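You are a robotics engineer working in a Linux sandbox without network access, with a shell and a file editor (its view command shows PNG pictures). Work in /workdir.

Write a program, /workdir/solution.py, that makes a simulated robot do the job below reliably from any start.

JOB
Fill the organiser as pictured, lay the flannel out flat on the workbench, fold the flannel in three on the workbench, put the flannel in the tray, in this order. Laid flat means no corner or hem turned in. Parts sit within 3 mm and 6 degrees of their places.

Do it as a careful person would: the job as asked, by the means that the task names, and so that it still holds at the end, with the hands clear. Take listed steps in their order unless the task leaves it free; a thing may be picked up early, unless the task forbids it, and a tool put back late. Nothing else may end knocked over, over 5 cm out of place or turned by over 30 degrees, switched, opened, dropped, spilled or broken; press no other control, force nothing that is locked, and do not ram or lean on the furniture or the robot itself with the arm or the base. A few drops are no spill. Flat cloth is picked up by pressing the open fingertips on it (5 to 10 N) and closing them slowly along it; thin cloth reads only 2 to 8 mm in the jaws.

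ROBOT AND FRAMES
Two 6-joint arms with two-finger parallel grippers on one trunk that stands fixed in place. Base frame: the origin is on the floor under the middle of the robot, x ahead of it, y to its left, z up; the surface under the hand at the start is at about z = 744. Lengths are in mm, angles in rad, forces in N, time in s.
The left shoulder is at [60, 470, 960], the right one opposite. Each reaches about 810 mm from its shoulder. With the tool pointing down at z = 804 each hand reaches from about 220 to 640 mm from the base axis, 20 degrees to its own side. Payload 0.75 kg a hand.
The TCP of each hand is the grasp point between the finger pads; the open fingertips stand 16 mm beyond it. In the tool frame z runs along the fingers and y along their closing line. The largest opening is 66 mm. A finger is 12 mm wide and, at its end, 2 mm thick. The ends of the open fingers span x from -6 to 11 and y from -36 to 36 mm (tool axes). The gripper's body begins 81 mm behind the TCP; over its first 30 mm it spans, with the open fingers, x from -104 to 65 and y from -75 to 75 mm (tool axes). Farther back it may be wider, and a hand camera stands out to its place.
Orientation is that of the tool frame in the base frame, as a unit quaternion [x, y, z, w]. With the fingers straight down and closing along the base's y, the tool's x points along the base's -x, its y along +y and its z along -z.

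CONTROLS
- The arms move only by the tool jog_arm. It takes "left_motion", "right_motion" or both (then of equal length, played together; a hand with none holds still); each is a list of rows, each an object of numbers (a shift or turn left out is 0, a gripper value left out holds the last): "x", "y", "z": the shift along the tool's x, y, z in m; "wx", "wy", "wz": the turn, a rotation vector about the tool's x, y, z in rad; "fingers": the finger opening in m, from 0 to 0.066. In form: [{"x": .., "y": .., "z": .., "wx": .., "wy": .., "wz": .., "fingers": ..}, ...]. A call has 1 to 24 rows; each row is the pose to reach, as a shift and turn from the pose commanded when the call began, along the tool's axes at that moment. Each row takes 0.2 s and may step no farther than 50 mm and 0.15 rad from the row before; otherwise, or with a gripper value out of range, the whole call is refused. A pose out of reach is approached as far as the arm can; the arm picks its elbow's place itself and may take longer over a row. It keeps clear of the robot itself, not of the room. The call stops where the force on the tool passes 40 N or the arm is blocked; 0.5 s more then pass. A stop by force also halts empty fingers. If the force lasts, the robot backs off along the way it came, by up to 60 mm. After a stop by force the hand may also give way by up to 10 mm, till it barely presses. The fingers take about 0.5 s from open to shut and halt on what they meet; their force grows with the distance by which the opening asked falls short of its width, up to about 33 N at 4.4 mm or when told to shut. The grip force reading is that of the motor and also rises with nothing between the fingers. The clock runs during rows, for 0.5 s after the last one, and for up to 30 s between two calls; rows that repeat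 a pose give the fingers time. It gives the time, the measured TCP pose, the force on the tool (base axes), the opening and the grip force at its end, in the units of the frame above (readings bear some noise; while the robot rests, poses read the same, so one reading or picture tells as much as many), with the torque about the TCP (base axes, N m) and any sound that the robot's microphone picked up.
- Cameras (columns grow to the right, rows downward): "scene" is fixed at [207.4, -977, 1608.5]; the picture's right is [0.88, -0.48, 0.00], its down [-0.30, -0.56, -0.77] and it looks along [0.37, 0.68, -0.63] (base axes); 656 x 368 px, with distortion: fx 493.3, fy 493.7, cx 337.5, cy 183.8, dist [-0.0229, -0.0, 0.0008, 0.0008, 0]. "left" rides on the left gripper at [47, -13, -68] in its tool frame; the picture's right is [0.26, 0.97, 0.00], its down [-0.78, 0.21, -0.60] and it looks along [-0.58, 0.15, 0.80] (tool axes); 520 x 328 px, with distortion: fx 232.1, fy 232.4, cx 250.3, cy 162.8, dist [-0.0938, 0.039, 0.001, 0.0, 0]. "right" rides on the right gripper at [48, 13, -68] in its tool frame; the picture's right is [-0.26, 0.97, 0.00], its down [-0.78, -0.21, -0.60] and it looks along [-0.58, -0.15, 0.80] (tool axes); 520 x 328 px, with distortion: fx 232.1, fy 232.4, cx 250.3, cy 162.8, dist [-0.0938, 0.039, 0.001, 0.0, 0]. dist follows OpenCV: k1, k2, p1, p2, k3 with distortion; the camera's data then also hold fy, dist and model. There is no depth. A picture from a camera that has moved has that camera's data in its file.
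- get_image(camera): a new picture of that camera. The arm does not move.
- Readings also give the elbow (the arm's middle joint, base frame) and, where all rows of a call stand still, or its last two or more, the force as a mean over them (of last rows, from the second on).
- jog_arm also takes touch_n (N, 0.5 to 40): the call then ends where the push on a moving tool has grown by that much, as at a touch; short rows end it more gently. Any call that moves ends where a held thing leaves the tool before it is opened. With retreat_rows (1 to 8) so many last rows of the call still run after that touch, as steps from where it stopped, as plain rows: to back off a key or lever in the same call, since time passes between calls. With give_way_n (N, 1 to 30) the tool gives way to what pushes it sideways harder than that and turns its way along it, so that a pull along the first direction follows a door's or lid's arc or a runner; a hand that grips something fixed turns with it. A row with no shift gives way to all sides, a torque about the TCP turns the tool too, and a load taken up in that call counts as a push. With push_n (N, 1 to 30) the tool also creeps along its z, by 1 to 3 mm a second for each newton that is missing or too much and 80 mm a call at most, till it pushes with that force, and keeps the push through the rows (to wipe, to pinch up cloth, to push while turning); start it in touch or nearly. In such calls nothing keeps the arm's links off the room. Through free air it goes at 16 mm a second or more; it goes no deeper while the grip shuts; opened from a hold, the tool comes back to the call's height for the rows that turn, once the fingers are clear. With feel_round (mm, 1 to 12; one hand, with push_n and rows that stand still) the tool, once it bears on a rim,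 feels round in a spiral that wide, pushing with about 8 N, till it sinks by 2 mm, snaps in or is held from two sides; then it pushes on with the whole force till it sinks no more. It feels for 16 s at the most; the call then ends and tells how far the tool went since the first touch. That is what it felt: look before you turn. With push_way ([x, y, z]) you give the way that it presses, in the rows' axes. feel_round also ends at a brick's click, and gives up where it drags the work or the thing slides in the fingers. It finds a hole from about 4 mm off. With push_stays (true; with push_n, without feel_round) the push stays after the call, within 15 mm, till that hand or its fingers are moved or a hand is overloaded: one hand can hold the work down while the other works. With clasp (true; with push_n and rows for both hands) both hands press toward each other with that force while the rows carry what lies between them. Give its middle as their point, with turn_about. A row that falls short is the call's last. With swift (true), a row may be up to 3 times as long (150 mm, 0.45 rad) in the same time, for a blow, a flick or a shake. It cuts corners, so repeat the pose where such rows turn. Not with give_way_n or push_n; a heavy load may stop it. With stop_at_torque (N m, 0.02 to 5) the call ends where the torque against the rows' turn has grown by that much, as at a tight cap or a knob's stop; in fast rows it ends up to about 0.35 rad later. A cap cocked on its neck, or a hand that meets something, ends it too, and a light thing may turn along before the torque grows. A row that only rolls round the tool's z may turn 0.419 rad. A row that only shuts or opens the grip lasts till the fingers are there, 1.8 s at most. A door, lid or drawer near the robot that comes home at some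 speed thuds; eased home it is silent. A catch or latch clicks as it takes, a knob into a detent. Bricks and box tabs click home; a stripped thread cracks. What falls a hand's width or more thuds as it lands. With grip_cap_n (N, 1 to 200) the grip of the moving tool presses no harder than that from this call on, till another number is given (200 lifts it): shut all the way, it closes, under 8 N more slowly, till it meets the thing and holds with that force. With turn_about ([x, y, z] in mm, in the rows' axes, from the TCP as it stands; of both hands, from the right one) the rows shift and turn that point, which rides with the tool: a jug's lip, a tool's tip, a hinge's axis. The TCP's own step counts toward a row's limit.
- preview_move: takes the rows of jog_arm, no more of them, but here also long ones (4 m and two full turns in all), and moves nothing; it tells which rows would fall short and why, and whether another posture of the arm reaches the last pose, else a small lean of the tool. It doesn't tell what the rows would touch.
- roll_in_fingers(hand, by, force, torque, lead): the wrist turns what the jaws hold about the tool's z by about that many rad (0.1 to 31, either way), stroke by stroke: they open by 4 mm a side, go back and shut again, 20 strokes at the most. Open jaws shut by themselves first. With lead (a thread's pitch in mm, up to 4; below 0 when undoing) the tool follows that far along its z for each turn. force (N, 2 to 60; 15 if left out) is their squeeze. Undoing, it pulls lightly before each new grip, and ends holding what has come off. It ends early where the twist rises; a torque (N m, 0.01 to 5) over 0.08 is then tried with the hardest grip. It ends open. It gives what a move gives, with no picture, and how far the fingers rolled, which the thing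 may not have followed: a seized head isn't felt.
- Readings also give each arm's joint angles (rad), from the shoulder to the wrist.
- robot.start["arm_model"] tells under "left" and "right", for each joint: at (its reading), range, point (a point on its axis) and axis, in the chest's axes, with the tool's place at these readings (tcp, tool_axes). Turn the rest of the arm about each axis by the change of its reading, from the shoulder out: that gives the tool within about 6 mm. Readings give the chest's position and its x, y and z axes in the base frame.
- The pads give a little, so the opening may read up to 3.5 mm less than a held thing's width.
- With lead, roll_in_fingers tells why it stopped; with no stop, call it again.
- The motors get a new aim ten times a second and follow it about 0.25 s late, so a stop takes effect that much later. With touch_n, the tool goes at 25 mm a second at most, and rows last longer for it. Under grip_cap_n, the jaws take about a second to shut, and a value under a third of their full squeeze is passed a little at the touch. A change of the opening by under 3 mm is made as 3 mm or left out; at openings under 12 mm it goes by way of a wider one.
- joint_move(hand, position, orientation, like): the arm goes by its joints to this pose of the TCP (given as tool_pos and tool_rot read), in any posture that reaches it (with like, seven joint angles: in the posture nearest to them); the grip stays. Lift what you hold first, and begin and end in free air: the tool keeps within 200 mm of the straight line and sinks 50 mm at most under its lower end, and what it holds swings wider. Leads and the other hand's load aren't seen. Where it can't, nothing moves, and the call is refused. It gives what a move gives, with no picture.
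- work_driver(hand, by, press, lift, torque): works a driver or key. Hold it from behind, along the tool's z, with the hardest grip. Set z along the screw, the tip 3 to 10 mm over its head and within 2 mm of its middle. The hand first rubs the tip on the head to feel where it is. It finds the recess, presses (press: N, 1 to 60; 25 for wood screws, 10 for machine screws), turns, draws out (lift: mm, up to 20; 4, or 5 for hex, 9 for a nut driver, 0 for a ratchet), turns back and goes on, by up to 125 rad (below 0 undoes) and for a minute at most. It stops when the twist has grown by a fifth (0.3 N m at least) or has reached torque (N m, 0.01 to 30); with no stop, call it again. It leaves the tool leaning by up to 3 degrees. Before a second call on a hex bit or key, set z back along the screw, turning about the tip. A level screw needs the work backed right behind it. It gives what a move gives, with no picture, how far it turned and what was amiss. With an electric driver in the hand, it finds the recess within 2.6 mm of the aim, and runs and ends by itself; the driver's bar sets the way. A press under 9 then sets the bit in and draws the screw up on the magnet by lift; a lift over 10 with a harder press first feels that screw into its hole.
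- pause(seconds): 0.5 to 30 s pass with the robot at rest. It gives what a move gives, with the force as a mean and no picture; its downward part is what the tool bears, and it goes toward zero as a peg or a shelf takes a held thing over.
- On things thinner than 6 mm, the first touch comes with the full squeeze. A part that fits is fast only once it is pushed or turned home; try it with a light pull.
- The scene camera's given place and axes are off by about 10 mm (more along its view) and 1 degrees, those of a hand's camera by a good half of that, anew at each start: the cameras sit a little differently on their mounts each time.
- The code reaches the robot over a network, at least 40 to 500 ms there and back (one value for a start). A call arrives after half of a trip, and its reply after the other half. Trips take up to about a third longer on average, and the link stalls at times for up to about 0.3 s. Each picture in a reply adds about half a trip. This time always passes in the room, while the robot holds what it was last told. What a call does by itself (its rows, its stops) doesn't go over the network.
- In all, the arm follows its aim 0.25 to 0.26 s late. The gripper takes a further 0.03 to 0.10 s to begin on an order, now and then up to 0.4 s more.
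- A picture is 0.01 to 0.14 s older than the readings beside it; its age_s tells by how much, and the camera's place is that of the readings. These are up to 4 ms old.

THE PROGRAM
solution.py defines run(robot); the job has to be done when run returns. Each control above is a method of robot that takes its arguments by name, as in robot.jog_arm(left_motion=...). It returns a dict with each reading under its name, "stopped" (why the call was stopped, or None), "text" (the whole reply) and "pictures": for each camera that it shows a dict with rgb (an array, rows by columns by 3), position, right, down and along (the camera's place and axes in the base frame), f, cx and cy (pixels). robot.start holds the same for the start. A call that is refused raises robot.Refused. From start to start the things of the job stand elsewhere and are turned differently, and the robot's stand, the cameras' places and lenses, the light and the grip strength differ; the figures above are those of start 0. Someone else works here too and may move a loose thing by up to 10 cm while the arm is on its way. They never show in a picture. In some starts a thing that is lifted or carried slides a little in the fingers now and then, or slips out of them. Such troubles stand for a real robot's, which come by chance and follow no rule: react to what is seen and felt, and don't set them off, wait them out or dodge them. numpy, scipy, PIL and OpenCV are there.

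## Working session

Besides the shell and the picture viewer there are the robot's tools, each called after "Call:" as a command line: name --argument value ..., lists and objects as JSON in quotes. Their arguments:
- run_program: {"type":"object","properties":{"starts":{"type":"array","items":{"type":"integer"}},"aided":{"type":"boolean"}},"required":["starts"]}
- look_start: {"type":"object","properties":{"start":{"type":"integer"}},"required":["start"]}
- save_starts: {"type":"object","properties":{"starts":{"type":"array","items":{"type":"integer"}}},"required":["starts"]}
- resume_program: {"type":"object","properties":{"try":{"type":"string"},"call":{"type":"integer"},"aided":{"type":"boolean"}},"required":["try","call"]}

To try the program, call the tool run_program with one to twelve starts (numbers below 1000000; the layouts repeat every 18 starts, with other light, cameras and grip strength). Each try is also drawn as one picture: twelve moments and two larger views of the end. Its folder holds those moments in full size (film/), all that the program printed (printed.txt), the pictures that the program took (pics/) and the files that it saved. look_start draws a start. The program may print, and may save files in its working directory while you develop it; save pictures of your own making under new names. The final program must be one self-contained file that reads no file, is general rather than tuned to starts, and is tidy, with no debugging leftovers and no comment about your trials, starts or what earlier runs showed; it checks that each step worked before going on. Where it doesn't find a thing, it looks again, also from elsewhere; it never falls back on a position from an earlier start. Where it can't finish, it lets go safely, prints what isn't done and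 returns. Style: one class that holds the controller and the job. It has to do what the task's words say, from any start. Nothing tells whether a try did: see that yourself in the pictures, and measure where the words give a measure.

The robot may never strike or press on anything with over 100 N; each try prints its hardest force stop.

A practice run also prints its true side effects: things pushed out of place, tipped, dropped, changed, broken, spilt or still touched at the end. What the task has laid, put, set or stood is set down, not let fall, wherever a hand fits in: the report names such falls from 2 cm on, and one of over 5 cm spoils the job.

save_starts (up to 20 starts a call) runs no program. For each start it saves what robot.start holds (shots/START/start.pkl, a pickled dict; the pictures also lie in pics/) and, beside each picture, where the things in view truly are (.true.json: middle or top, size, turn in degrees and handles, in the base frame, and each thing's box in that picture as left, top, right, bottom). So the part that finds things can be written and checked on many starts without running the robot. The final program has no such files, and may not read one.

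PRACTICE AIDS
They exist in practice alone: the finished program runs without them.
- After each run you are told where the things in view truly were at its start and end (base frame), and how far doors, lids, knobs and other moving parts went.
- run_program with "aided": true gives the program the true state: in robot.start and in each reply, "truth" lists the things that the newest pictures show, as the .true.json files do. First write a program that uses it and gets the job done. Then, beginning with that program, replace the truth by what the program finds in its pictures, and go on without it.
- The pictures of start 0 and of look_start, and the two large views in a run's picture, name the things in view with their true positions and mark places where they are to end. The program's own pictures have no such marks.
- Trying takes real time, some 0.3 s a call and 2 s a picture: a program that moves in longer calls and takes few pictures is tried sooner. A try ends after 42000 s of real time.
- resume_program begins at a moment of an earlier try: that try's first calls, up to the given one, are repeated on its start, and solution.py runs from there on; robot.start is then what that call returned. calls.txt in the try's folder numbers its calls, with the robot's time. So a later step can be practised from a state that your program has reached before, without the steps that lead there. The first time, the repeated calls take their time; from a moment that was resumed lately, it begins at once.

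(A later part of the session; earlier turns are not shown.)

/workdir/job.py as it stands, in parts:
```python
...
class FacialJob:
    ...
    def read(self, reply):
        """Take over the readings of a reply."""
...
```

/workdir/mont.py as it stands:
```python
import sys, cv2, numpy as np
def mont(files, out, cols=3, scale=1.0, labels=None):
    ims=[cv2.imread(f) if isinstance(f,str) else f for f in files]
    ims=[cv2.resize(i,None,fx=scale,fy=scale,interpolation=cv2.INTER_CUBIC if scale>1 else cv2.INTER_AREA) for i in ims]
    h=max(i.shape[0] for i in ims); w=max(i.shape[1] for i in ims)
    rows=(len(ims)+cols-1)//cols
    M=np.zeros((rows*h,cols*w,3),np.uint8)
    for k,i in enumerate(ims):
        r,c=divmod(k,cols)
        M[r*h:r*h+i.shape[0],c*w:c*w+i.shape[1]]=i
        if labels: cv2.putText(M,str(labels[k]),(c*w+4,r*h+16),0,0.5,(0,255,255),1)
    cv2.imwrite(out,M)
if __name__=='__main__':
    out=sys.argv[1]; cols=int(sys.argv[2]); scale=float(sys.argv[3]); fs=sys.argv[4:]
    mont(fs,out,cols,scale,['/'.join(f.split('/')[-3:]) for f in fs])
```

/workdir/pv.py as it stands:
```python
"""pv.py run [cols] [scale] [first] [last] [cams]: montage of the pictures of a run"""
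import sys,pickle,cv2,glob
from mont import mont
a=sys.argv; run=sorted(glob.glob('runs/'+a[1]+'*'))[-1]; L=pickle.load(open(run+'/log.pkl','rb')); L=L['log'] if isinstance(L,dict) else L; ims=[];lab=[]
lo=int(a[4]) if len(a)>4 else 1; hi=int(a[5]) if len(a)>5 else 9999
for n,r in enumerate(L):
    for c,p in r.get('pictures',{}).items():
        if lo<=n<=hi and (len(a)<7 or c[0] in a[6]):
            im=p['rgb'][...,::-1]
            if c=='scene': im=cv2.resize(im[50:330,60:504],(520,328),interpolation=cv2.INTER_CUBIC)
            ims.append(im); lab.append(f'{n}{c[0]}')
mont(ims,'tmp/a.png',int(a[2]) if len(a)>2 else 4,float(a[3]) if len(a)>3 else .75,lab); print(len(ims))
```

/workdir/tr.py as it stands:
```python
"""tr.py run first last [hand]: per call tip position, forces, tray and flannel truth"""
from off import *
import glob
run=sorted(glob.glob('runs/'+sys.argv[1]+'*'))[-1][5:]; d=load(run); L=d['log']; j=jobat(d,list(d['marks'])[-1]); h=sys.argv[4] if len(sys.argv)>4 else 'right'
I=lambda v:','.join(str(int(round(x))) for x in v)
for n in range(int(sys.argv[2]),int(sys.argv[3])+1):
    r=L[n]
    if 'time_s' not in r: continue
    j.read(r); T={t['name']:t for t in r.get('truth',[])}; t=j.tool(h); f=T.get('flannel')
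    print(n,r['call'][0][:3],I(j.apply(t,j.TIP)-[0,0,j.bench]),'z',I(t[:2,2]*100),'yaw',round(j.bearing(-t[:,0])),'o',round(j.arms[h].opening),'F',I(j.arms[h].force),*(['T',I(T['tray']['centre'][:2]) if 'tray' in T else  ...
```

Call:
run_program --starts '[77,83,85,86,89,90,92,96,99,105]' --aided true

```text
start 77: the program ran to its end; ended at 1066 s after 469 calls; force stops 0; side effects: none; picture: runs/043_start77/film.png
truly, at the start (base frame, mm): cleanser bottle middle [415.0, 384.0, 786.0], turned -91.0 degrees; rose toner flask middle [418.0, 534.0, 784.0], turned -91.0 degrees; serum dropper bottle middle [417.0, 459.0, 781.0], turned -91.0 degrees; clay mask pot middle [350.0, 478.0, 765.0], turned -38.0 degrees; mask mixing cup middle [298.0, 354.0, 763.0], turned -63.0 degrees; eye balm pot middle [304.0, 581.0, 763.0], turned -21.0 degrees; flannel middle [484.0, 162.0, 751.0], its own corners [[501.0, 68.0, 737.0], [497.0, 140.0, 736.0], [533.0, 343.0, 745.0], [627.0, 119.0, 738.0]], 41% lying open; workbench top [634.0, 109.0, 734.0], turned -91.0 degrees; cloth tray top [427.0, -93.0, 738.0], turned -84.0 degrees; tray middle [427.0, -93.0, 744.0], turned -84.0 degrees; facial kit board middle [452.0, 458.0, 738.0], turned -91.0 degrees; facial organiser middle [547.0, 456.0, 755.0], turned -91.0 degrees
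truly, at the end (base frame, mm): cleanser bottle middle [579.0, 522.0, 796.0], turned -91.0 degrees; rose toner flask middle [577.0, 456.0, 794.0], turned -89.0 degrees; serum dropper bottle middle [576.0, 389.0, 791.0], turned -92.0 degrees; clay mask pot middle [519.0, 523.0, 775.0], turned -92.0 degrees; mask mixing cup middle [517.0, 456.0, 773.0], turned 109.0 degrees; eye balm pot middle [516.0, 391.0, 773.0], turned -89.0 degrees; flannel middle [425.0, -91.0, 747.0], its own corners [[547.0, -36.0, 747.0], [308.0, -67.0, 746.0], [305.0, -169.0, 767.0], [548.0, -145.0, 756.0]], 39% lying open; cloth tray top [430.0, -92.0, 738.0], turned -84.0 degrees; facial organiser middle [547.0, 456.0, 755.0], turned -91.0 degrees; facial kit board middle [452.0, 458.0, 738.0], turned -91.0 degrees; facial leaflet middle [763.0, 417.0, 866.0], turned -86.0 degrees

start 83: the program ran to its end; ended at 1337 s after 685 calls; force stops 7, the hardest at 48 N; side effects: none; picture: runs/043_start83/film.png
truly, at the start (base frame, mm): cleanser bottle middle [388.0, 305.0, 801.0], turned -85.0 degrees; rose toner flask middle [343.0, 482.0, 799.0], turned -44.0 degrees; serum dropper bottle middle [394.0, 402.0, 796.0], turned -63.0 degrees; clay mask pot middle [311.0, 373.0, 780.0], turned -151.0 degrees; mask mixing cup middle [281.0, 266.0, 779.0], turned -49.0 degrees; eye balm pot middle [260.0, 476.0, 778.0], turned -94.0 degrees; flannel middle [482.0, 92.0, 767.0], its own corners [[510.0, 2.0, 752.0], [497.0, 72.0, 752.0], [509.0, 278.0, 760.0], [629.0, 66.0, 754.0]], 41% lying open; workbench top [637.0, 58.0, 750.0], turned -85.0 degrees; cloth tray top [481.0, -221.0, 753.0], turned -114.0 degrees; facial kit board middle [415.0, 383.0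, 753.0], turned -85.0 degrees; facial organiser middle [510.0, 392.0, 770.0], turned -85.0 degrees; tray middle [481.0, -221.0, 759.0], turned -114.0 degrees; facial leaflet middle [786.0, 353.0, 882.0], turned -67.0 degrees
truly, at the end (base frame, mm): cleanser bottle middle [535.0, 461.0, 811.0], turned -84.0 degrees; rose toner flask middle [541.0, 395.0, 809.0], turned -83.0 degrees; serum dropper bottle middle [547.0, 329.0, 806.0], turned -85.0 degrees; clay mask pot middle [475.0, 455.0, 790.0], turned -86.0 degrees; mask mixing cup middle [481.0, 389.0, 789.0], turned 123.0 degrees; eye balm pot middle [488.0, 324.0, 788.0], turned -83.0 degrees; flannel middle [479.0, -214.0, 764.0], its own corners [[590.0, -200.0, 776.0], [369.0, -148.0, 756.0], [345.0, -216.0, 781.0], [571.0, -310.0, 775.0]], 35% lying open; workbench top [637.0, 58.0, 750.0], turned -85.0 degrees; cloth tray top [481.0, -221.0, 753.0], turned -114.0 degrees; facial organiser middle [511.0, 392.0, 770.0], turned -85.0 degrees; facial kit board middle [416.0, 383.0, 753.0], turned -85.0 degrees; facial leaflet middle [786.0, 353.0, 882.0], turned -67.0 degrees; tray middle [481.0, -221.0, 759.0], turned -114.0 degrees

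start 85: the program ran to its end; ended at 731 s after 377 calls; force stops 0; side effects: none; picture: runs/043_start85/film.png
truly, at the start (base frame, mm): cleanser bottle middle [396.0, 309.0, 798.0], turned -84.0 degrees; rose toner flask middle [372.0, 486.0, 796.0], turned 64.0 degrees; serum dropper bottle middle [374.0, 406.0, 793.0], turned 36.0 degrees; clay mask pot middle [309.0, 376.0, 777.0], turned -84.0 degrees; mask mixing cup middle [319.0, 245.0, 773.0], turned -16.0 degrees; eye balm pot middle [289.0, 445.0, 775.0], turned -34.0 degrees; flannel middle [493.0, 98.0, 763.0], its own corners [[521.0, 7.0, 749.0], [508.0, 77.0, 749.0], [518.0, 283.0, 757.0], [640.0, 73.0, 750.0]], 41% lying open; workbench top [649.0, 65.0, 746.0], turned -84.0 degrees; cloth tray top [473.0, -276.0, 750.0], turned -89.0 degrees; tray middle [473.0, -276.0, 756.0], turned -89.0 degrees; facial kit board middle [423.0, 388.0, 750.0], turned -84.0 degrees; facial organiser middle [518.0, 398.0, 767.0], turned -84.0 degrees
truly, at the end (base frame, mm): cleanser bottle middle [541.0, 466.0, 808.0], turned -83.0 degrees; rose toner flask middle [548.0, 401.0, 806.0], turned 97.0 degrees; serum dropper bottle middle [555.0, 335.0, 803.0], turned -82.0 degrees; clay mask pot middle [482.0, 460.0, 787.0], turned -82.0 degrees; mask mixing cup middle [488.0, 394.0, 785.0], turned -165.0 degrees; eye balm pot middle [496.0, 328.0, 785.0], turned -86.0 degrees; flannel middle [477.0, -276.0, 759.0], its own corners [[603.0, -239.0, 757.0], [363.0, -226.0, 760.0], [360.0, -335.0, 767.0], [583.0, -336.0, 774.0]], 37% lying open; workbench top [649.0, 65.0, 746.0], turned -84.0 degrees; cloth tray top [473.0, -276.0, 750.0], turned -89.0 degrees; facial organiser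 middle [518.0, 398.0, 767.0], turned -84.0 degrees; facial kit board middle [423.0, 388.0, 750.0], turned -84.0 degrees; facial leaflet middle [762.0, 374.0, 879.0], turned -77.0 degrees; tray middle [473.0, -276.0, 756.0], turned -89.0 degrees

start 86: the program ran to its end; ended at 867 s after 453 calls; force stops 0; side effects: none; picture: runs/043_start86/film.png
truly, at the start (base frame, mm): cleanser bottle middle [426.0, 226.0, 789.0], turned -91.0 degrees; rose toner flask middle [428.0, 376.0, 787.0], turned -91.0 degrees; serum dropper bottle middle [427.0, 301.0, 784.0], turned -91.0 degrees; clay mask pot middle [347.0, 302.0, 768.0], turned -91.0 degrees; mask mixing cup middle [355.0, 173.0, 764.0], turned 73.0 degrees; eye balm pot middle [358.0, 409.0, 766.0], turned 141.0 degrees; flannel middle [495.0, 4.0, 754.0], its own corners [[512.0, -90.0, 740.0], [508.0, -18.0, 740.0], [543.0, 185.0, 748.0], [638.0, -39.0, 741.0]], 41% lying open; workbench top [646.0, -48.0, 737.0], turned -91.0 degrees; cloth tray top [438.0, -398.0, 741.0], turned -104.0 degrees; facial kit board middle [462.0, 300.0, 741.0], turned -91.0 degrees; facial organiser middle [557.0, 298.0, 758.0], turned -91.0 degrees; tray middle [438.0, -398.0, 747.0], turned -104.0 degrees
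truly, at the end (base frame, mm): cleanser bottle middle [589.0, 364.0, 799.0], turned -91.0 degrees; rose toner flask middle [587.0, 297.0, 797.0], turned -90.0 degrees; serum dropper bottle middle [586.0, 231.0, 794.0], turned -92.0 degrees; clay mask pot middle [529.0, 365.0, 778.0], turned -89.0 degrees; mask mixing cup middle [528.0, 299.0, 776.0], turned -92.0 degrees; eye balm pot middle [526.0, 232.0, 776.0], turned -90.0 degrees; flannel middle [432.0, -391.0, 750.0], its own corners [[307.0, -408.0, 750.0], [539.0, -462.0, 753.0], [565.0, -350.0, 753.0], [328.0, -305.0, 757.0]], 36% lying open; workbench top [646.0, -48.0, 737.0], turned -91.0 degrees; cloth tray top [438.0, -398.0, 741.0], turned -104.0 degrees; facial organiser middle [557.0, 298.0, 758.0], turned -91.0 degrees; facial kit board middle [462.0, 300.0, 741.0], turned -91.0 degrees; tray middle [438.0, -398.0, 747.0], turned -104.0 degrees; facial leaflet middle [840.0, 206.0, 870.0], turned -75.0 degrees

start 89: the program ran to its end; ended at 1130 s after 559 calls; force stops 0; side effects: none; picture: runs/043_start89/film.png
truly, at the start (base frame, mm): cleanser bottle middle [426.0, 358.0, 783.0], turned -96.0 degrees; rose toner flask middle [471.0, 525.0, 781.0], turned 52.0 degrees; serum dropper bottle middle [433.0, 432.0, 778.0], turned -96.0 degrees; clay mask pot middle [348.0, 489.0, 762.0], turned 16.0 degrees; mask mixing cup middle [339.0, 341.0, 760.0], turned 140.0 degrees; eye balm pot middle [328.0, 561.0, 760.0], turned -137.0 degrees; flannel middle [478.0, 131.0, 748.0], its own corners [[487.0, 36.0, 734.0], [489.0, 108.0, 734.0], [540.0, 307.0, 742.0], [617.0, 77.0, 735.0]], 41% lying open; workbench top [623.0, 67.0, 731.0], turned -96.0 degrees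; cloth tray top [430.0, -259.0, 735.0], turned -93.0 degrees; facial kit board middle [468.0, 429.0, 735.0], turned -96.0 degrees; tray middle [430.0, -259.0, 741.0], turned -93.0 degrees; facial organiser middle [562.0, 420.0, 752.0], turned -96.0 degrees
truly, at the end (base frame, mm): cleanser bottle middle [600.0, 482.0, 793.0], turned -95.0 degrees; rose toner flask middle [593.0, 417.0, 791.0], turned 85.0 degrees; serum dropper bottle middle [586.0, 352.0, 788.0], turned -96.0 degrees; clay mask pot middle [540.0, 488.0, 772.0], turned -92.0 degrees; mask mixing cup middle [533.0, 422.0, 770.0], turned -72.0 degrees; eye balm pot middle [527.0, 357.0, 770.0], turned -98.0 degrees; flannel middle [427.0, -248.0, 744.0], its own corners [[315.0, -299.0, 744.0], [546.0, -287.0, 746.0], [539.0, -177.0, 752.0], [298.0, -211.0, 762.0]], 37% lying open; workbench top [623.0, 67.0, 731.0], turned -96.0 degrees; cloth tray top [430.0, -259.0, 735.0], turned -93.0 degrees; facial organiser middle [563.0, 420.0, 752.0], turned -96.0 degrees; facial kit board middle [468.0, 429.0, 735.0], turned -96.0 degrees; facial leaflet middle [837.0, 287.0, 863.0], turned -87.0 degrees; tray middle [430.0, -259.0, 741.0], turned -93.0 degrees

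start 90: the program ran to its end; ended at 894 s after 457 calls; force stops 0; side effects: none; picture: runs/043_start90/film.png
truly, at the start (base frame, mm): cleanser bottle middle [406.0, 219.0, 798.0], turned -88.0 degrees; rose toner flask middle [407.0, 470.0, 763.0], turned -13.0 degrees; serum dropper bottle middle [331.0, 353.0, 793.0], turned -50.0 degrees; clay mask pot middle [323.0, 291.0, 777.0], turned -88.0 degrees; mask mixing cup middle [337.0, 188.0, 775.0], turned 34.0 degrees; eye balm pot middle [275.0, 372.0, 775.0], turned -168.0 degrees; flannel middle [488.0, 2.0, 763.0], its own corners [[511.0, -90.0, 749.0], [502.0, -19.0, 749.0], [526.0, 185.0, 757.0], [633.0, -32.0, 750.0]], 41% lying open; workbench top [641.0, -41.0, 746.0], turned -88.0 degrees; cloth tray top [488.0, -311.0, 750.0], turned -115.0 degrees; facial kit board middle [437.0, 296.0, 750.0], turned -88.0 degrees; facial organiser middle [532.0, 300.0, 767.0], turned -88.0 degrees; tray middle [488.0, -311.0, 756.0], turned -115.0 degrees; facial leaflet middle [765.0, 286.0, 879.0], turned -83.0 degrees
truly, at the end (base frame, mm): cleanser bottle middle [560.0, 366.0, 808.0], turned -87.0 degrees; rose toner flask middle [563.0, 301.0, 806.0], turned -87.0 degrees; serum dropper bottle middle [566.0, 235.0, 803.0], turned -87.0 degrees; clay mask pot middle [501.0, 364.0, 787.0], turned -86.0 degrees; mask mixing cup middle [503.0, 298.0, 785.0], turned -147.0 degrees; eye balm pot middle [506.0, 232.0, 785.0], turned -87.0 degrees; flannel middle [490.0, -319.0, 760.0], its own corners [[616.0, -339.0, 758.0], [409.0, -229.0, 761.0], [355.0, -335.0, 764.0], [576.0, -421.0, 767.0]], 36% lying open; workbench top [641.0, -41.0, 746.0], turned -88.0 degrees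; cloth tray top [488.0, -311.0, 750.0], turned -115.0 degrees; facial organiser middle [533.0, 300.0, 767.0], turned -88.0 degrees; facial kit board middle [438.0, 296.0, 750.0], turned -88.0 degrees; facial leaflet middle [765.0, 286.0, 879.0], turned -83.0 degrees; tray middle [488.0, -311.0, 756.0], turned -115.0 degrees

start 92: the program ran to its end; ended at 875 s after 434 calls; force stops 0; side effects: none; picture: runs/043_start92/film.png
truly, at the start (base frame, mm): cleanser bottle middle [374.0, 284.0, 785.0], turned -83.0 degrees; rose toner flask middle [338.0, 528.0, 750.0], turned 39.0 degrees; serum dropper bottle middle [285.0, 444.0, 780.0], turned -179.0 degrees; clay mask pot middle [256.0, 341.0, 764.0], turned -175.0 degrees; mask mixing cup middle [294.0, 271.0, 762.0], turned -83.0 degrees; eye balm pot middle [229.0, 430.0, 762.0], turned 50.0 degrees; flannel middle [473.0, 73.0, 750.0], its own corners [[503.0, -17.0, 736.0], [489.0, 53.0, 736.0], [496.0, 259.0, 744.0], [621.0, 51.0, 737.0]], 41% lying open; workbench top [630.0, 43.0, 733.0], turned -83.0 degrees; cloth tray top [486.0, -319.0, 737.0], turned -64.0 degrees; facial kit board middle [399.0, 362.0, 737.0], turned -83.0 degrees; tray middle [486.0, -319.0, 743.0], turned -64.0 degrees; facial organiser middle [493.0, 374.0, 754.0], turned -83.0 degrees
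truly, at the end (base frame, mm): cleanser bottle middle [516.0, 442.0, 795.0], turned -83.0 degrees; rose toner flask middle [524.0, 377.0, 793.0], turned 98.0 degrees; serum dropper bottle middle [532.0, 312.0, 790.0], turned -83.0 degrees; clay mask pot middle [457.0, 437.0, 774.0], turned -83.0 degrees; mask mixing cup middle [464.0, 370.0, 772.0], turned 126.0 degrees; eye balm pot middle [473.0, 304.0, 772.0], turned -81.0 degrees; flannel middle [472.0, -313.0, 746.0], its own corners [[386.0, -416.0, 747.0], [596.0, -297.0, 745.0], [544.0, -192.0, 756.0], [340.0, -316.0, 757.0]], 37% lying open; workbench top [630.0, 43.0, 733.0], turned -83.0 degrees; facial organiser middle [494.0, 374.0, 754.0], turned -83.0 degrees; facial kit board middle [399.0, 362.0, 737.0], turned -83.0 degrees; facial leaflet middle [768.0, 316.0, 865.0], turned -82.0 degrees; tray middle [486.0, -319.0, 743.0], turned -64.0 degrees

start 96: the program ran to its end; ended at 903 s after 425 calls; force stops 0; side effects: none; picture: runs/043_start96/film.png
truly, at the start (base frame, mm): cleanser bottle middle [375.0, 282.0, 797.0], turned -83.0 degrees; rose toner flask middle [355.0, 454.0, 795.0], turned -119.0 degrees; serum dropper bottle middle [334.0, 392.0, 792.0], turned 1.0 degrees; clay mask pot middle [266.0, 373.0, 776.0], turned -51.0 degrees; mask mixing cup middle [307.0, 215.0, 771.0], turned -172.0 degrees; eye balm pot middle [288.0, 444.0, 774.0], turned 99.0 degrees; flannel middle [474.0, 71.0, 762.0], its own corners [[504.0, -19.0, 748.0], [490.0, 51.0, 748.0], [497.0, 257.0, 756.0], [622.0, 49.0, 749.0]], 41% lying open; workbench top [631.0, 40.0, 745.0], turned -83.0 degrees; cloth tray top [472.0, -188.0, 749.0], turned -106.0 degrees;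 tray middle [472.0, -188.0, 755.0], turned -106.0 degrees; facial kit board middle [401.0, 360.0, 749.0], turned -83.0 degrees; facial organiser middle [495.0, 372.0, 766.0], turned -83.0 degrees
truly, at the end (base frame, mm): cleanser bottle middle [518.0, 440.0, 807.0], turned -82.0 degrees; rose toner flask middle [526.0, 375.0, 805.0], turned -82.0 degrees; serum dropper bottle middle [534.0, 309.0, 802.0], turned -84.0 degrees; clay mask pot middle [458.0, 434.0, 786.0], turned -84.0 degrees; mask mixing cup middle [466.0, 367.0, 784.0], turned 21.0 degrees; eye balm pot middle [474.0, 302.0, 784.0], turned -87.0 degrees; flannel middle [471.0, -199.0, 759.0], its own corners [[590.0, -169.0, 758.0], [358.0, -141.0, 757.0], [341.0, -239.0, 773.0], [578.0, -281.0, 760.0]], 37% lying open; workbench top [631.0, 40.0, 745.0], turned -83.0 degrees; cloth tray top [472.0, -189.0, 749.0], turned -106.0 degrees; facial organiser middle [495.0, 372.0, 766.0], turned -83.0 degrees; facial kit board middle [401.0, 360.0, 749.0], turned -83.0 degrees; facial leaflet middle [769.0, 365.0, 878.0], turned -64.0 degrees; tray middle [472.0, -189.0, 755.0], turned -106.0 degrees

start 99: the program ran to its end; ended at 689 s after 368 calls; force stops 0; side effects: none; picture: runs/043_start99/film.png
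truly, at the start (base frame, mm): cleanser bottle middle [412.0, 254.0, 797.0], turned -89.0 degrees; rose toner flask middle [415.0, 424.0, 795.0], turned -153.0 degrees; serum dropper bottle middle [411.0, 329.0, 792.0], turned -89.0 degrees; clay mask pot middle [331.0, 328.0, 776.0], turned -89.0 degrees; mask mixing cup middle [339.0, 200.0, 773.0], turned 72.0 degrees; eye balm pot middle [337.0, 425.0, 774.0], turned 5.0 degrees; flannel middle [489.0, 34.0, 762.0], its own corners [[509.0, -58.0, 748.0], [503.0, 13.0, 748.0], [531.0, 217.0, 756.0], [633.0, -3.0, 749.0]], 41% lying open; workbench top [641.0, -12.0, 745.0], turned -89.0 degrees; facial kit board middle [446.0, 330.0, 749.0], turned -89.0 degrees; facial organiser middle [541.0, 331.0, 766.0], turned -89.0 degrees; tray middle [508.0, -341.0, 755.0], turned -82.0 degrees
truly, at the end (base frame, mm): cleanser bottle middle [571.0, 397.0, 807.0], turned -88.0 degrees; rose toner flask middle [572.0, 332.0, 805.0], turned 91.0 degrees; serum dropper bottle middle [573.0, 265.0, 802.0], turned -91.0 degrees; clay mask pot middle [511.0, 397.0, 786.0], turned -88.0 degrees; mask mixing cup middle [512.0, 331.0, 784.0], turned -50.0 degrees; eye balm pot middle [513.0, 264.0, 784.0], turned -89.0 degrees; flannel middle [508.0, -334.0, 759.0], its own corners [[407.0, -397.0, 758.0], [635.0, -353.0, 761.0], [605.0, -252.0, 777.0], [370.0, -301.0, 761.0]], 37% lying open; workbench top [641.0, -12.0, 745.0], turned -89.0 degrees; cloth tray top [508.0, -341.0, 749.0], turned -82.0 degrees; facial organiser middle [542.0, 331.0, 766.0], turned -89.0 degrees; facial kit board middle [446.0, 330.0, 749.0], turned -89.0 degrees; facial leaflet middle [813.0, 220.0, 878.0], turned -104.0 degrees; tray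 middle [508.0, -341.0, 755.0], turned -82.0 degrees

start 105: the program ran to its end; ended at 1385 s after 640 calls; force stops 0; side effects: none; picture: runs/043_start105/film.png
truly, at the start (base frame, mm): cleanser bottle middle [396.0, 237.0, 786.0], turned -88.0 degrees; rose toner flask middle [338.0, 420.0, 784.0], turned 147.0 degrees; serum dropper bottle middle [384.0, 355.0, 781.0], turned -163.0 degrees; clay mask pot middle [314.0, 310.0, 765.0], turned -88.0 degrees; mask mixing cup middle [317.0, 232.0, 763.0], turned -88.0 degrees; eye balm pot middle [256.0, 471.0, 751.0], turned -172.0 degrees; flannel middle [477.0, 19.0, 751.0], its own corners [[499.0, -73.0, 737.0], [491.0, -2.0, 737.0], [516.0, 202.0, 745.0], [622.0, -16.0, 738.0]], 41% lying open; workbench top [630.0, -25.0, 734.0], turned -88.0 degrees; cloth tray top [481.0, -264.0, 738.0], turned -105.0 degrees; tray middle [481.0, -264.0, 744.0], turned -105.0 degrees; facial kit board middle [429.0, 313.0, 738.0], turned -88.0 degrees; facial organiser middle [524.0, 317.0, 755.0], turned -88.0 degrees
truly, at the end (base frame, mm): cleanser bottle middle [552.0, 384.0, 796.0], turned -88.0 degrees; rose toner flask middle [553.0, 318.0, 794.0], turned 92.0 degrees; serum dropper bottle middle [554.0, 251.0, 791.0], turned -90.0 degrees; clay mask pot middle [491.0, 382.0, 775.0], turned -87.0 degrees; mask mixing cup middle [493.0, 316.0, 773.0], turned 67.0 degrees; eye balm pot middle [494.0, 251.0, 773.0], turned -92.0 degrees; flannel middle [481.0, -264.0, 748.0], its own corners [[591.0, -254.0, 762.0], [370.0, -192.0, 755.0], [356.0, -272.0, 758.0], [562.0, -357.0, 763.0]], 37% lying open; workbench top [630.0, -25.0, 734.0], turned -88.0 degrees; cloth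 tray top [481.0, -265.0, 738.0], turned -105.0 degrees; facial organiser middle [523.0, 317.0, 755.0], turned -89.0 degrees; facial kit board middle [428.0, 316.0, 738.0], turned -89.0 degrees; facial leaflet middle [778.0, 225.0, 867.0], turned -77.0 degrees; tray middle [481.0, -265.0, 744.0], turned -105.0 degrees
```

```bash
cd /workdir; python3 o3.py 043 | sed 's/\[[0-9]*: 22[0-9]x24[0-9] .41 h5.\]//; s/ | The job is done.//'
```

```text
== start77 L5: cle. ton. ser. lab-4(3)/-3 TURN cla. cup. eye. lab5(2)/3 TURN 
  lane 462,170,-2 sll [269: 232x244 .46 h54] P3.4/3.6 [296: 352x246 .89 h12] sll [312: 400x246 1.0 h12] flat(4 4 -1 1 8) P0.0/2.3 [332: 400x246 .99 h11] P2.1/2.6 [357: 284x247 .71 h20] fold1(-114 -112 -1 -1 7) sll [376: 282x250 0.7 h20] P5.6/3.8 [404: 142x256 .36 h35] fold2(-134 -128 5 -1 6) P8.1 [437: 149x269 .36 h38] tray(0 1 19 18 9)6.2,-1.3 P12.7 [466: 156x276 .39 h35] tray(13 3 29 24 12)-6.7,-20.3 | 1/0 1/-2 1/1 1/1 1/0 0/-2 x122,-119,-132,112
== start83 L11: cle. ton L0.39 | [call 94] STOPPED stopped in row 7 (left hand): the force on the tool passed its limit at  ton L0.42. hole0/0.0.... ser. cla. cup. eye REPOS@264 eye. 
  lane 483,72,-12 sll [331: 236x246 .45 h49] P4.6/3.4 [356: 400x247 .99 h16] flat(-1 3 -9 1 6) P3.4/4.6 [381: 281x251 0.7 h25] fold1(-119 -113 -0 3 8) | [call 385] STOPPED stopped in row 5 (right hand): the force on the tool passed its limit a | [call 388] STOPPED stopped in row 9 (right hand): the force on the tool passed its limit a | [call 392] STOPPED stopped in row 2 (right hand): the force on the tool passed its limit a | [call 395] STOPPED stopped in row 3 (right hand): the force on the tool passed its limit a | [call 398] STOPPED stopped in row 2 (right hand): the force on the tool passed its limit a | [call 401] STOPPED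 stopped in row 3 (right hand): the force on the tool passed its limit a P7.2/7.6 [421: 279x254 .64 h30] fold2(-38 8 -61 5 9) P3.8/6.5 [445: 297x248 .71 h28] P4.2/4.2 [474: 399x250 .98 h20] flat(0 4 -12 3 9) P3.0/3.4 left [501: 302x252 .74 h46] fold1(-108 -93 1 -20 6) P3.4/2.7 [525: 397x249 .98 h16] flat(-1 0 -13 3 8) P0.0/0.0 [548: 400x247 .99 h17] P0.0/2.7 [568: 398x248 1.0 h17] P4.2/5.3 [593: 276x252 .69 h40] fold1(-115 -128 1 3 11) P4.2/2.7 [618: 148x257 .37 h38] fold2(-123 -137 8 4 7) P8.7 [649: 149x279 .36 h40] tray(6 -26 19 3 13)3.5,-25.4 P8.4 [682: 139x271 .35 h39] tray(-5 -8 14 13 7)-14.5,-26.1 | 1/-1 0/-2 0/0 0/1 0/0 1/-2 x91,-132,-126,118
== start85 L13: cle. ton. ser. cla. cup(t21). eye. 
  lane 494,2,0 sll [229: 238x244 .47 h50] P4.3/4.3 [253: 401x247 .97 h12] flat(-1 5 -8 2 8) P2.3/0.0 [273: 397x249 1.0 h12] P3.9/3.5 [298: 280x251 .71 h21] fold1(-117 -111 1 5 7) P2.3/3.9 [323: 146x258 .38 h41] fold2(-130 -124 8 6 8) sll [341: 146x262 .38 h41] tray(-4 4 9 6 5)6.2,296.7 P8.6 [374: 152x262 .37 h36] tray(2 4 17 9 9)-6.6,-26.3 | 1/-1 0/179 1/-2 1/-2 1/0 2/2 x131,-109,-114,109
== start86 L14: cle. ton. ser. lab-4(3)/-3 TURN cla. cup(t23). eye. 
  lane 482,-2,0 sll [248: 237x245 .45 h52] P4.4/4.2 [272: 399x247 1.0 h13] flat(0 0 -9 2 8) P2.5/0.0 [292: 396x250 1.0 h18] P2.1/0.0 [312: 396x251 1.0 h20] P2.7/3.6 left [339: 313x265 .77 h27] fold1(-105 -81 -0 -30 11) P2.5/4.0 [363: 396x249 .99 h14] flat(-1 1 -8 3 6) P4.2/4.0 [388: 273x250 .69 h26] fold1(-122 -126 1 3 6) P2.9/4.0 [415: 142x260 .37 h32] fold2(-132 -130 11 11 7) P12.2 [450: 144x257 .36 h36] tray(-6 -2 9 11 5)-18.3,-25.4 | 1/0 0/-1 1/1 1/-2 1/0 1/-1 x-125,113,112,-129
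== start89 L17: cle. ton.. H(0.69 z2.4 r-9.1) S0.3 ton. ser. lab-4(2)/-4 TURN cla. cup L0.43. eye. 
  lane 453,38,-6 sll [310: 242x244 .44 h56] P4.2/4.2 [334: 400x246 .98 h16] flat(-1 5 -10 1 8) P2.6/0.0 [354: 398x250 1.0 h14] P3.2/2.9 left [382: 401x248 1.0 h14] P2.6/2.9 left [411: 345x251 .76 h32] fold1(-47 -113 0 -62 36) P3.5/4.5 [435: 395x248 .99 h13] flat(-1 0 -7 3 8) P2.2/0.0 [455: 397x248 1.0 h12] P2.2/0.0 [475: 400x250 1.0 h13] P2.2/2.6 [500: 281x250 .73 h24] fold1(-111 -110 4 4 6) P3.2/4.5 [523: 149x256 .39 h35] fold2(-124 -121 7 5 5) P9.0 [556: 147x268 .37 h34] tray(1 3 16 18 10)-8.7,-11. | 1/-1 0/179 1/0 1/-4 1/0 1/2 x-113,117,105,-134
== start90 L0: cle. ton(t90) REPOS@83 ton. ser. cla L0.27 cla. cup. eye. 
  lane 474,10,0 sll [283: 235x247 .46 h49] P3.4/4.2 [307: 401x247 1.0 h12] flat(-0 1 -6 2 6) P2.5/0.0 [327: 397x250 1.0 h12] P5.6/0.0 [347: 394x249 1.0 h13] P2.2/2.5 [372: 282x251 .73 h23] fold1(-109 -110 3 4 9) P2.8/3.9 [399: 145x259 .36 h31] fold2(-129 -130 11 9 8) sll [417: 145x259 .36 h30] tray(-5 -1 9 7 7)204.1,277. P10.6 [454: 145x264 .36 h36] tray(1 2 12 18 9)-10.,-23.5 | 1/-1 0/-1 1/-1 1/-2 1/0 1/-1 x128,-106,-110,126
== start92 L2: cle. ton(t90) REPOS@80 ton. ser. cla. cup. eye REPOS@233 eye. 
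  lane 472,-9,2 sll [299: 236x246 .45 h49] P4.8/4.4 left [322: 240x243 .46 h48] P4.0/4.4 [346: 402x245 .99 h10] flat(-2 5 -6 -0 8) P3.3/4.0 [371: 280x256 0.7 h20] fold1(-120 -118 2 5 9) P3.5/4.4 [398: 139x260 .36 h27] fold2(-134 -134 13 9 6) P8.8 [431: 144x271 .37 h29] tray(1 -8 25 21 9)-7.5,-16.8 | 1/0 1/179 0/0 1/0 0/0 1/-2 x-132,109,108,-130
== start96 L6: cle. ton. ser. cla. cup(t17). eye. 
  lane 526,65,-10 sll [261: 234x246 .45 h52] sll [277: 237x245 .46 h51] P3.0/4.0 [301: 400x250 .96 h31] sll [317: 393x247 .97 h17] flat(-11 -2 -3 -4 10) P3.4/3.8 [342: 282x248 .71 h23] fold1(-113 -117 -1 -0 7) P2.9/4.0 [369: 140x264 .36 h32] fold2(-129 -136 16 4 7) sll [387: 139x263 .36 h32] tray(-7 -9 14 14 7)60.6,294.1 P8.6 [422: 150x261 .37 h36] tray(4 -3 12 16 12)-11.9,-13. | 2/-1 1/-1 2/1 1/1 2/0 1/4 x108,-123,-112,127
== start99 L9: cle. ton. ser. lab-5(3)/-3 TURN cla. cup(t24). eye. 
  lane 454,-2,0 sll [256: 235x246 .46 h54] P5.8/4.4 [280: 398x248 1.0 h13] flat(-1 5 -9 3 11) P2.0/2.7 [303: 283x255 .71 h22] fold1(-110 -112 1 3 7) P3.1/3.7 [326: 144x259 .37 h38] fold2(-132 -125 14 10 7) P12.2 [365: 146x275 .37 h35] tray(3 -4 18 27 9)-12.1,-29.2 | 1/-1 0/-180 1/2 1/-1 1/0 1/0 x-108,124,108,-131
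== start105 L15: cle. ton. ser. cla. cup. eye(t87) REPOS@200 eye. lab-4(3)/-1 TURN 
  lane 461,29,-4 sll [280: 230x246 .45 h51] P4.4/4.4 [304: 398x247 1.0 h14] flat(0 3 -7 1 5) P2.8/0.0 [327: 398x247 1.0 h14] P3.0/0.0 [350: 397x247 1.0 h13] P2.8/3.8 left [377: 299x254 .76 h18] fold1(-108 -92 1 7 5) P4.4/2.8 [401: 398x248 .99 h18] flat(-0 2 -10 2 6) P0.0/0.0 [421: 397x247 1.0 h18] P3.0/0.0 [444: 400x248 1.0 h17] P3.2/0.0 [467: 401x249 1.0 h17] P0.0/2.8 [490: 399x249 1.0 h16] fold1(7 3 0 -7 6) sll [506: 400x248 1.0 h16] flat(4 -1 1 -4 5) P4.6/1.8 [531: 400x248 1.0 h16] P2.8/0.0 [554: 401x248 1.0 h16] P3.8/4.0 [579: 270x255 .68 h21] fold1(-123 -139 0 8 5) P4.0/3.2 [604: 144x264 .36 h32] fold2(-125 -138 15 4 7) P8.6 [637: 157x265 .37 h36] tray(11 -17 7 -4 8)-9.2,-16.9 | 1/-1 0/179 1/1 1/-2 0/0 1/3 x103,-126,-119,102
```

```bash
cd /workdir && grep "STOPPED" runs/043_start83/out.txt | head -3 | cut -c1-330; python3 tr.py 043_start83 382 392 right; python3 tr.py 043_start83 382 392 left; sed -n '/inspected toner/,/seat toner/p' runs/043_start83/out.txt | grep -v "STOP\|carry\|in \[" | cut -c1-80 | tr '\n' '|'; echo; sed -n '/inspected toner/,/seat toner/p' runs/043_start89/out.txt | grep -v "STOP\|carry" | cut -c1-80 | head -24| tr '\n' '|'; python3 - <<'E'
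import glob,re,numpy as np
D={}
for f in glob.glob('runs/04[13]*/out.txt')+glob.glob('runs/03[68]*/out.txt'):
    for m in re.finditer(r'seat (\w+)[^\n]*\n\[\d+\] label (\S+) (\S+) true (\S+)',open(f).read()): D.setdefault(m[1],[]).append((float(m[2]),(float(m[4])+90)%180-90))
print()
for k,v in D.items():
    v=np.array(v); e=v[:,0]-v[:,1]; print(k,len(v),'true',v[:,1].mean().round(1),v[:,1].std().round(1),'err',e.mean().round(1),e.std().round(1),e.min().round(1),e.max().round(1))
E
python3 pv.py 043_start83 3 0.8 385 396 left,right
```

```text
   [call 94] STOPPED stopped in row 7 (left hand): the force on the tool passed its limit at 48 N (the readings are from after the stop); the commanded pose is now the measured one
   [call 385] STOPPED stopped in row 5 (right hand): the force on the tool passed its limit at 40 N (the readings are from after the stop); the commanded pose is now the measured one
   [call 388] STOPPED stopped in row 9 (right hand): the force on the tool passed its limit at 40 N (the readings are from after the stop); the commanded pose is now the measured one
382 jog 542,-70,87 z 13,9 yaw 32 o 50 F 16,13,-2 T 481,-221 C 422,77,755 0.7
385 jog 553,-61,55 z 17,11 yaw 32 o 50 F -16,-14,1 T 481,-221 C 422,77,755 0.7
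386 joi 553,-60,57 z 17,11 yaw 32 o 50 F -18,-14,1 T 481,-221 C 422,77,755 0.7
387 joi 553,-60,58 z 17,11 yaw 32 o 50 F -8,-7,-1 T 481,-221 C 422,77,755 0.7
388 jog 544,-69,12 z 13,8 yaw 32 o 50 F -8,-6,-2 T 481,-221 C 422,77,755 0.7
389 joi 544,-69,13 z 13,8 yaw 32 o 50 F -8,-7,-3 T 481,-221 C 422,77,755 0.7
390 joi 544,-68,14 z 13,8 yaw 32 o 50 F -11,-10,1 T 481,-221 C 422,77,755 0.7
391 jog 543,-69,9 z 13,8 yaw 32 o 50 F -9,-7,6 T 481,-221 C 423,76,755 0.7
392 jog 543,-68,9 z 13,8 yaw 32 o 42 F 14,11,-1 T 481,-221 C 423,76,755 0.71
382 jog 592,151,85 z 8,-14 yaw -58 o 50 F -5,2,-4 T 481,-221 C 422,77,755 0.7
385 jog 593,152,23 z 8,-13 yaw -58 o 50 F 2,-1,-1 T 481,-221 C 422,77,755 0.7
386 joi 593,151,25 z 9,-13 yaw -58 o 50 F 13,-7,-1 T 481,-221 C 422,77,755 0.7
387 joi 593,151,25 z 9,-13 yaw -58 o 50 F 14,-10,0 T 481,-221 C 422,77,755 0.7
388 jog 588,154,3 z 6,-13 yaw -58 o 50 F 0,-1,2 T 481,-221 C 422,77,755 0.7
389 joi 589,153,4 z 7,-13 yaw -58 o 50 F 19,-11,0 T 481,-221 C 422,77,755 0.7
390 joi 589,153,4 z 7,-13 yaw -58 o 50 F 20,-11,0 T 481,-221 C 422,77,755 0.7
391 jog 591,152,3 z 7,-13 yaw -58 o 50 F 6,-2,15 T 481,-221 C 423,76,755 0.7
392 jog 590,150,3 z 8,-13 yaw -58 o 42 F -7,5,3 T 481,-221 C 423,76,755 0.71
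[89] inspected toner [340.4 478.8 800.5] 0|[90] plan -90 -90 37.3 21.8|[93] last look 0.39 [-0.5 -0.1  0. ]|[108] inspected toner [339.5 479.  800.2] 0|[109] plan 0 0 38.0 7.8|[112] last look 0.42 [ 0.8 -0.6 -0. ]|[118] held 20 0.61 [ 2.6  0.1  1.2  0.4 -1.6 -1. ] 35.0|[118] hole 209 1.0 [-0.1 -0.4]|[118] hole 40 0.95 [-0.   0.1]|[119] at [-0.2  0.6  2.9]|[125] held 20 0.68 [-3.5  0.3  0.5  1.   4.5 -1.3] 34.2|[125] hole 190 0.97 [ 0.1 -0.4]|[125] hole 0 0.0 [-0.  0.]|[126] at [-0.6  0.2  2.9]|[132] held 20 0.67 [-0.   0.2  0.1  0.2  0.  -0.6] 33.8|[132] hole 178 0.95 [0.4 0. ]|[132] hole 35 0.97 [-0.   0.2]|[133] at [0.7 0.7 3.6]|[139] held 20 0.65 [-1.9  0.3 -0.1  0.2  2.3 -0.1] 33.8|[139] hole 173 0.97 [ 0.2 -0.3]|[139] hole 33 1.0 [-0.   0.1]|[141] at [-1.   0.   2.5]|[147] held 20 0.69 [-0.5 -0.4  0.4 -0.7  0.3  0.4] 33.4|[147] hole 165 0.97 [-0.1 -0.1]|[147] hole 36 1.0 [-0.   0.1]|[149] at [0.7 0.9 3.1]|[153] held 20 0.66 [-1.3 -0.   0.1 -0.1  1.1  0.4] 33.4|[160] seat toner 0.63 [-0.9 -1.4 -0.2] 1.7 2|
[76] inspected toner [479.2 525.9 777.5] 0|[77] plan 0 0 31.9 8.0|[79] last look 0.56 [-0.7 -3.1  0. ]|[86] held 20 0.59 [ 1.3  0.   2.8  0.3 -2.   0.1] 36.8|[86] hole 277 0.89 [ 0.2 -0.6]|[86] hole 45 1.0 [0. 0.]|[92] at [-1.2 -0.6  2.7]|[93] in [ 2.1 -0.5  1.1]|[94] in [ 2.7 -0.5  1. ]|[95] in [ 3.  -0.5  0.9]|[96] in [ 3.  -0.6  0.9]|[98] held 20 0.62 [ 0.9  0.   0.6  0.1 -1.6 -0.6] 35.5|[98] hole 312 1.0 [-0.5 -0.1]|[98] hole 43 1.0 [-0.  0.]|[104] at [0.2 0.9 2.7]|[105] in [ 1.8 -0.1  0.5]|[106] in [ 3.3 -0.5 -0.5]|[107] in [-0.3 -0.2 -2.9]|[108] in [ 2.3 -0.7 -2.9]|[110] held 20 0.69 [ 5.9 -0.   2.4 -0.  -9.1 -0.8] 33.6|[110] hole 350 1.0 [ 0.4 -0.2]|[110] hole 54 1.0 [-0. -0.]|[114] held 20 0.62 [ 0.   0.1 -0.8 -0.1  0.4  0.2] 33.6|[122] seat toner 0.3 [-0.2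  0.7 -1.4] 0.3 2|
cleanser 29 true -1.0 1.1 err 1.1 0.6 0.0 2.2
toner 28 true -1.1 0.7 err 1.1 0.6 0.2 3.3
serum 41 true -0.9 1.9 err -0.9 0.6 -2.0 0.0
clay 27 true -0.6 1.6 err 1.0 0.6 0.0 2.0
eye 31 true 0.3 2.2 err 0.4 1.4 -3.0 3.0Traceback (most recent call last):
  File "/workdir/pv.py", line 12, in <module>
    mont(ims,'tmp/a.png',int(a[2]) if len(a)>2 else 4,float(a[3]) if len(a)>3 else .75,lab); print(len(ims))
    ~~~~^^^^^^^^^^^^^^^^^^^^^^^^^^^^^^^^^^^^^^^^^^^^^^^^^^^^^^^^^^^^^^^^^^^^^^^^^^^^^^^^^^^
  File "/workdir/mont.py", line 5, in mont
    h=max(i.shape[0] for i in ims); w=max(i.shape[1] for i in ims)
ValueError: max() iterable argument is empty
```

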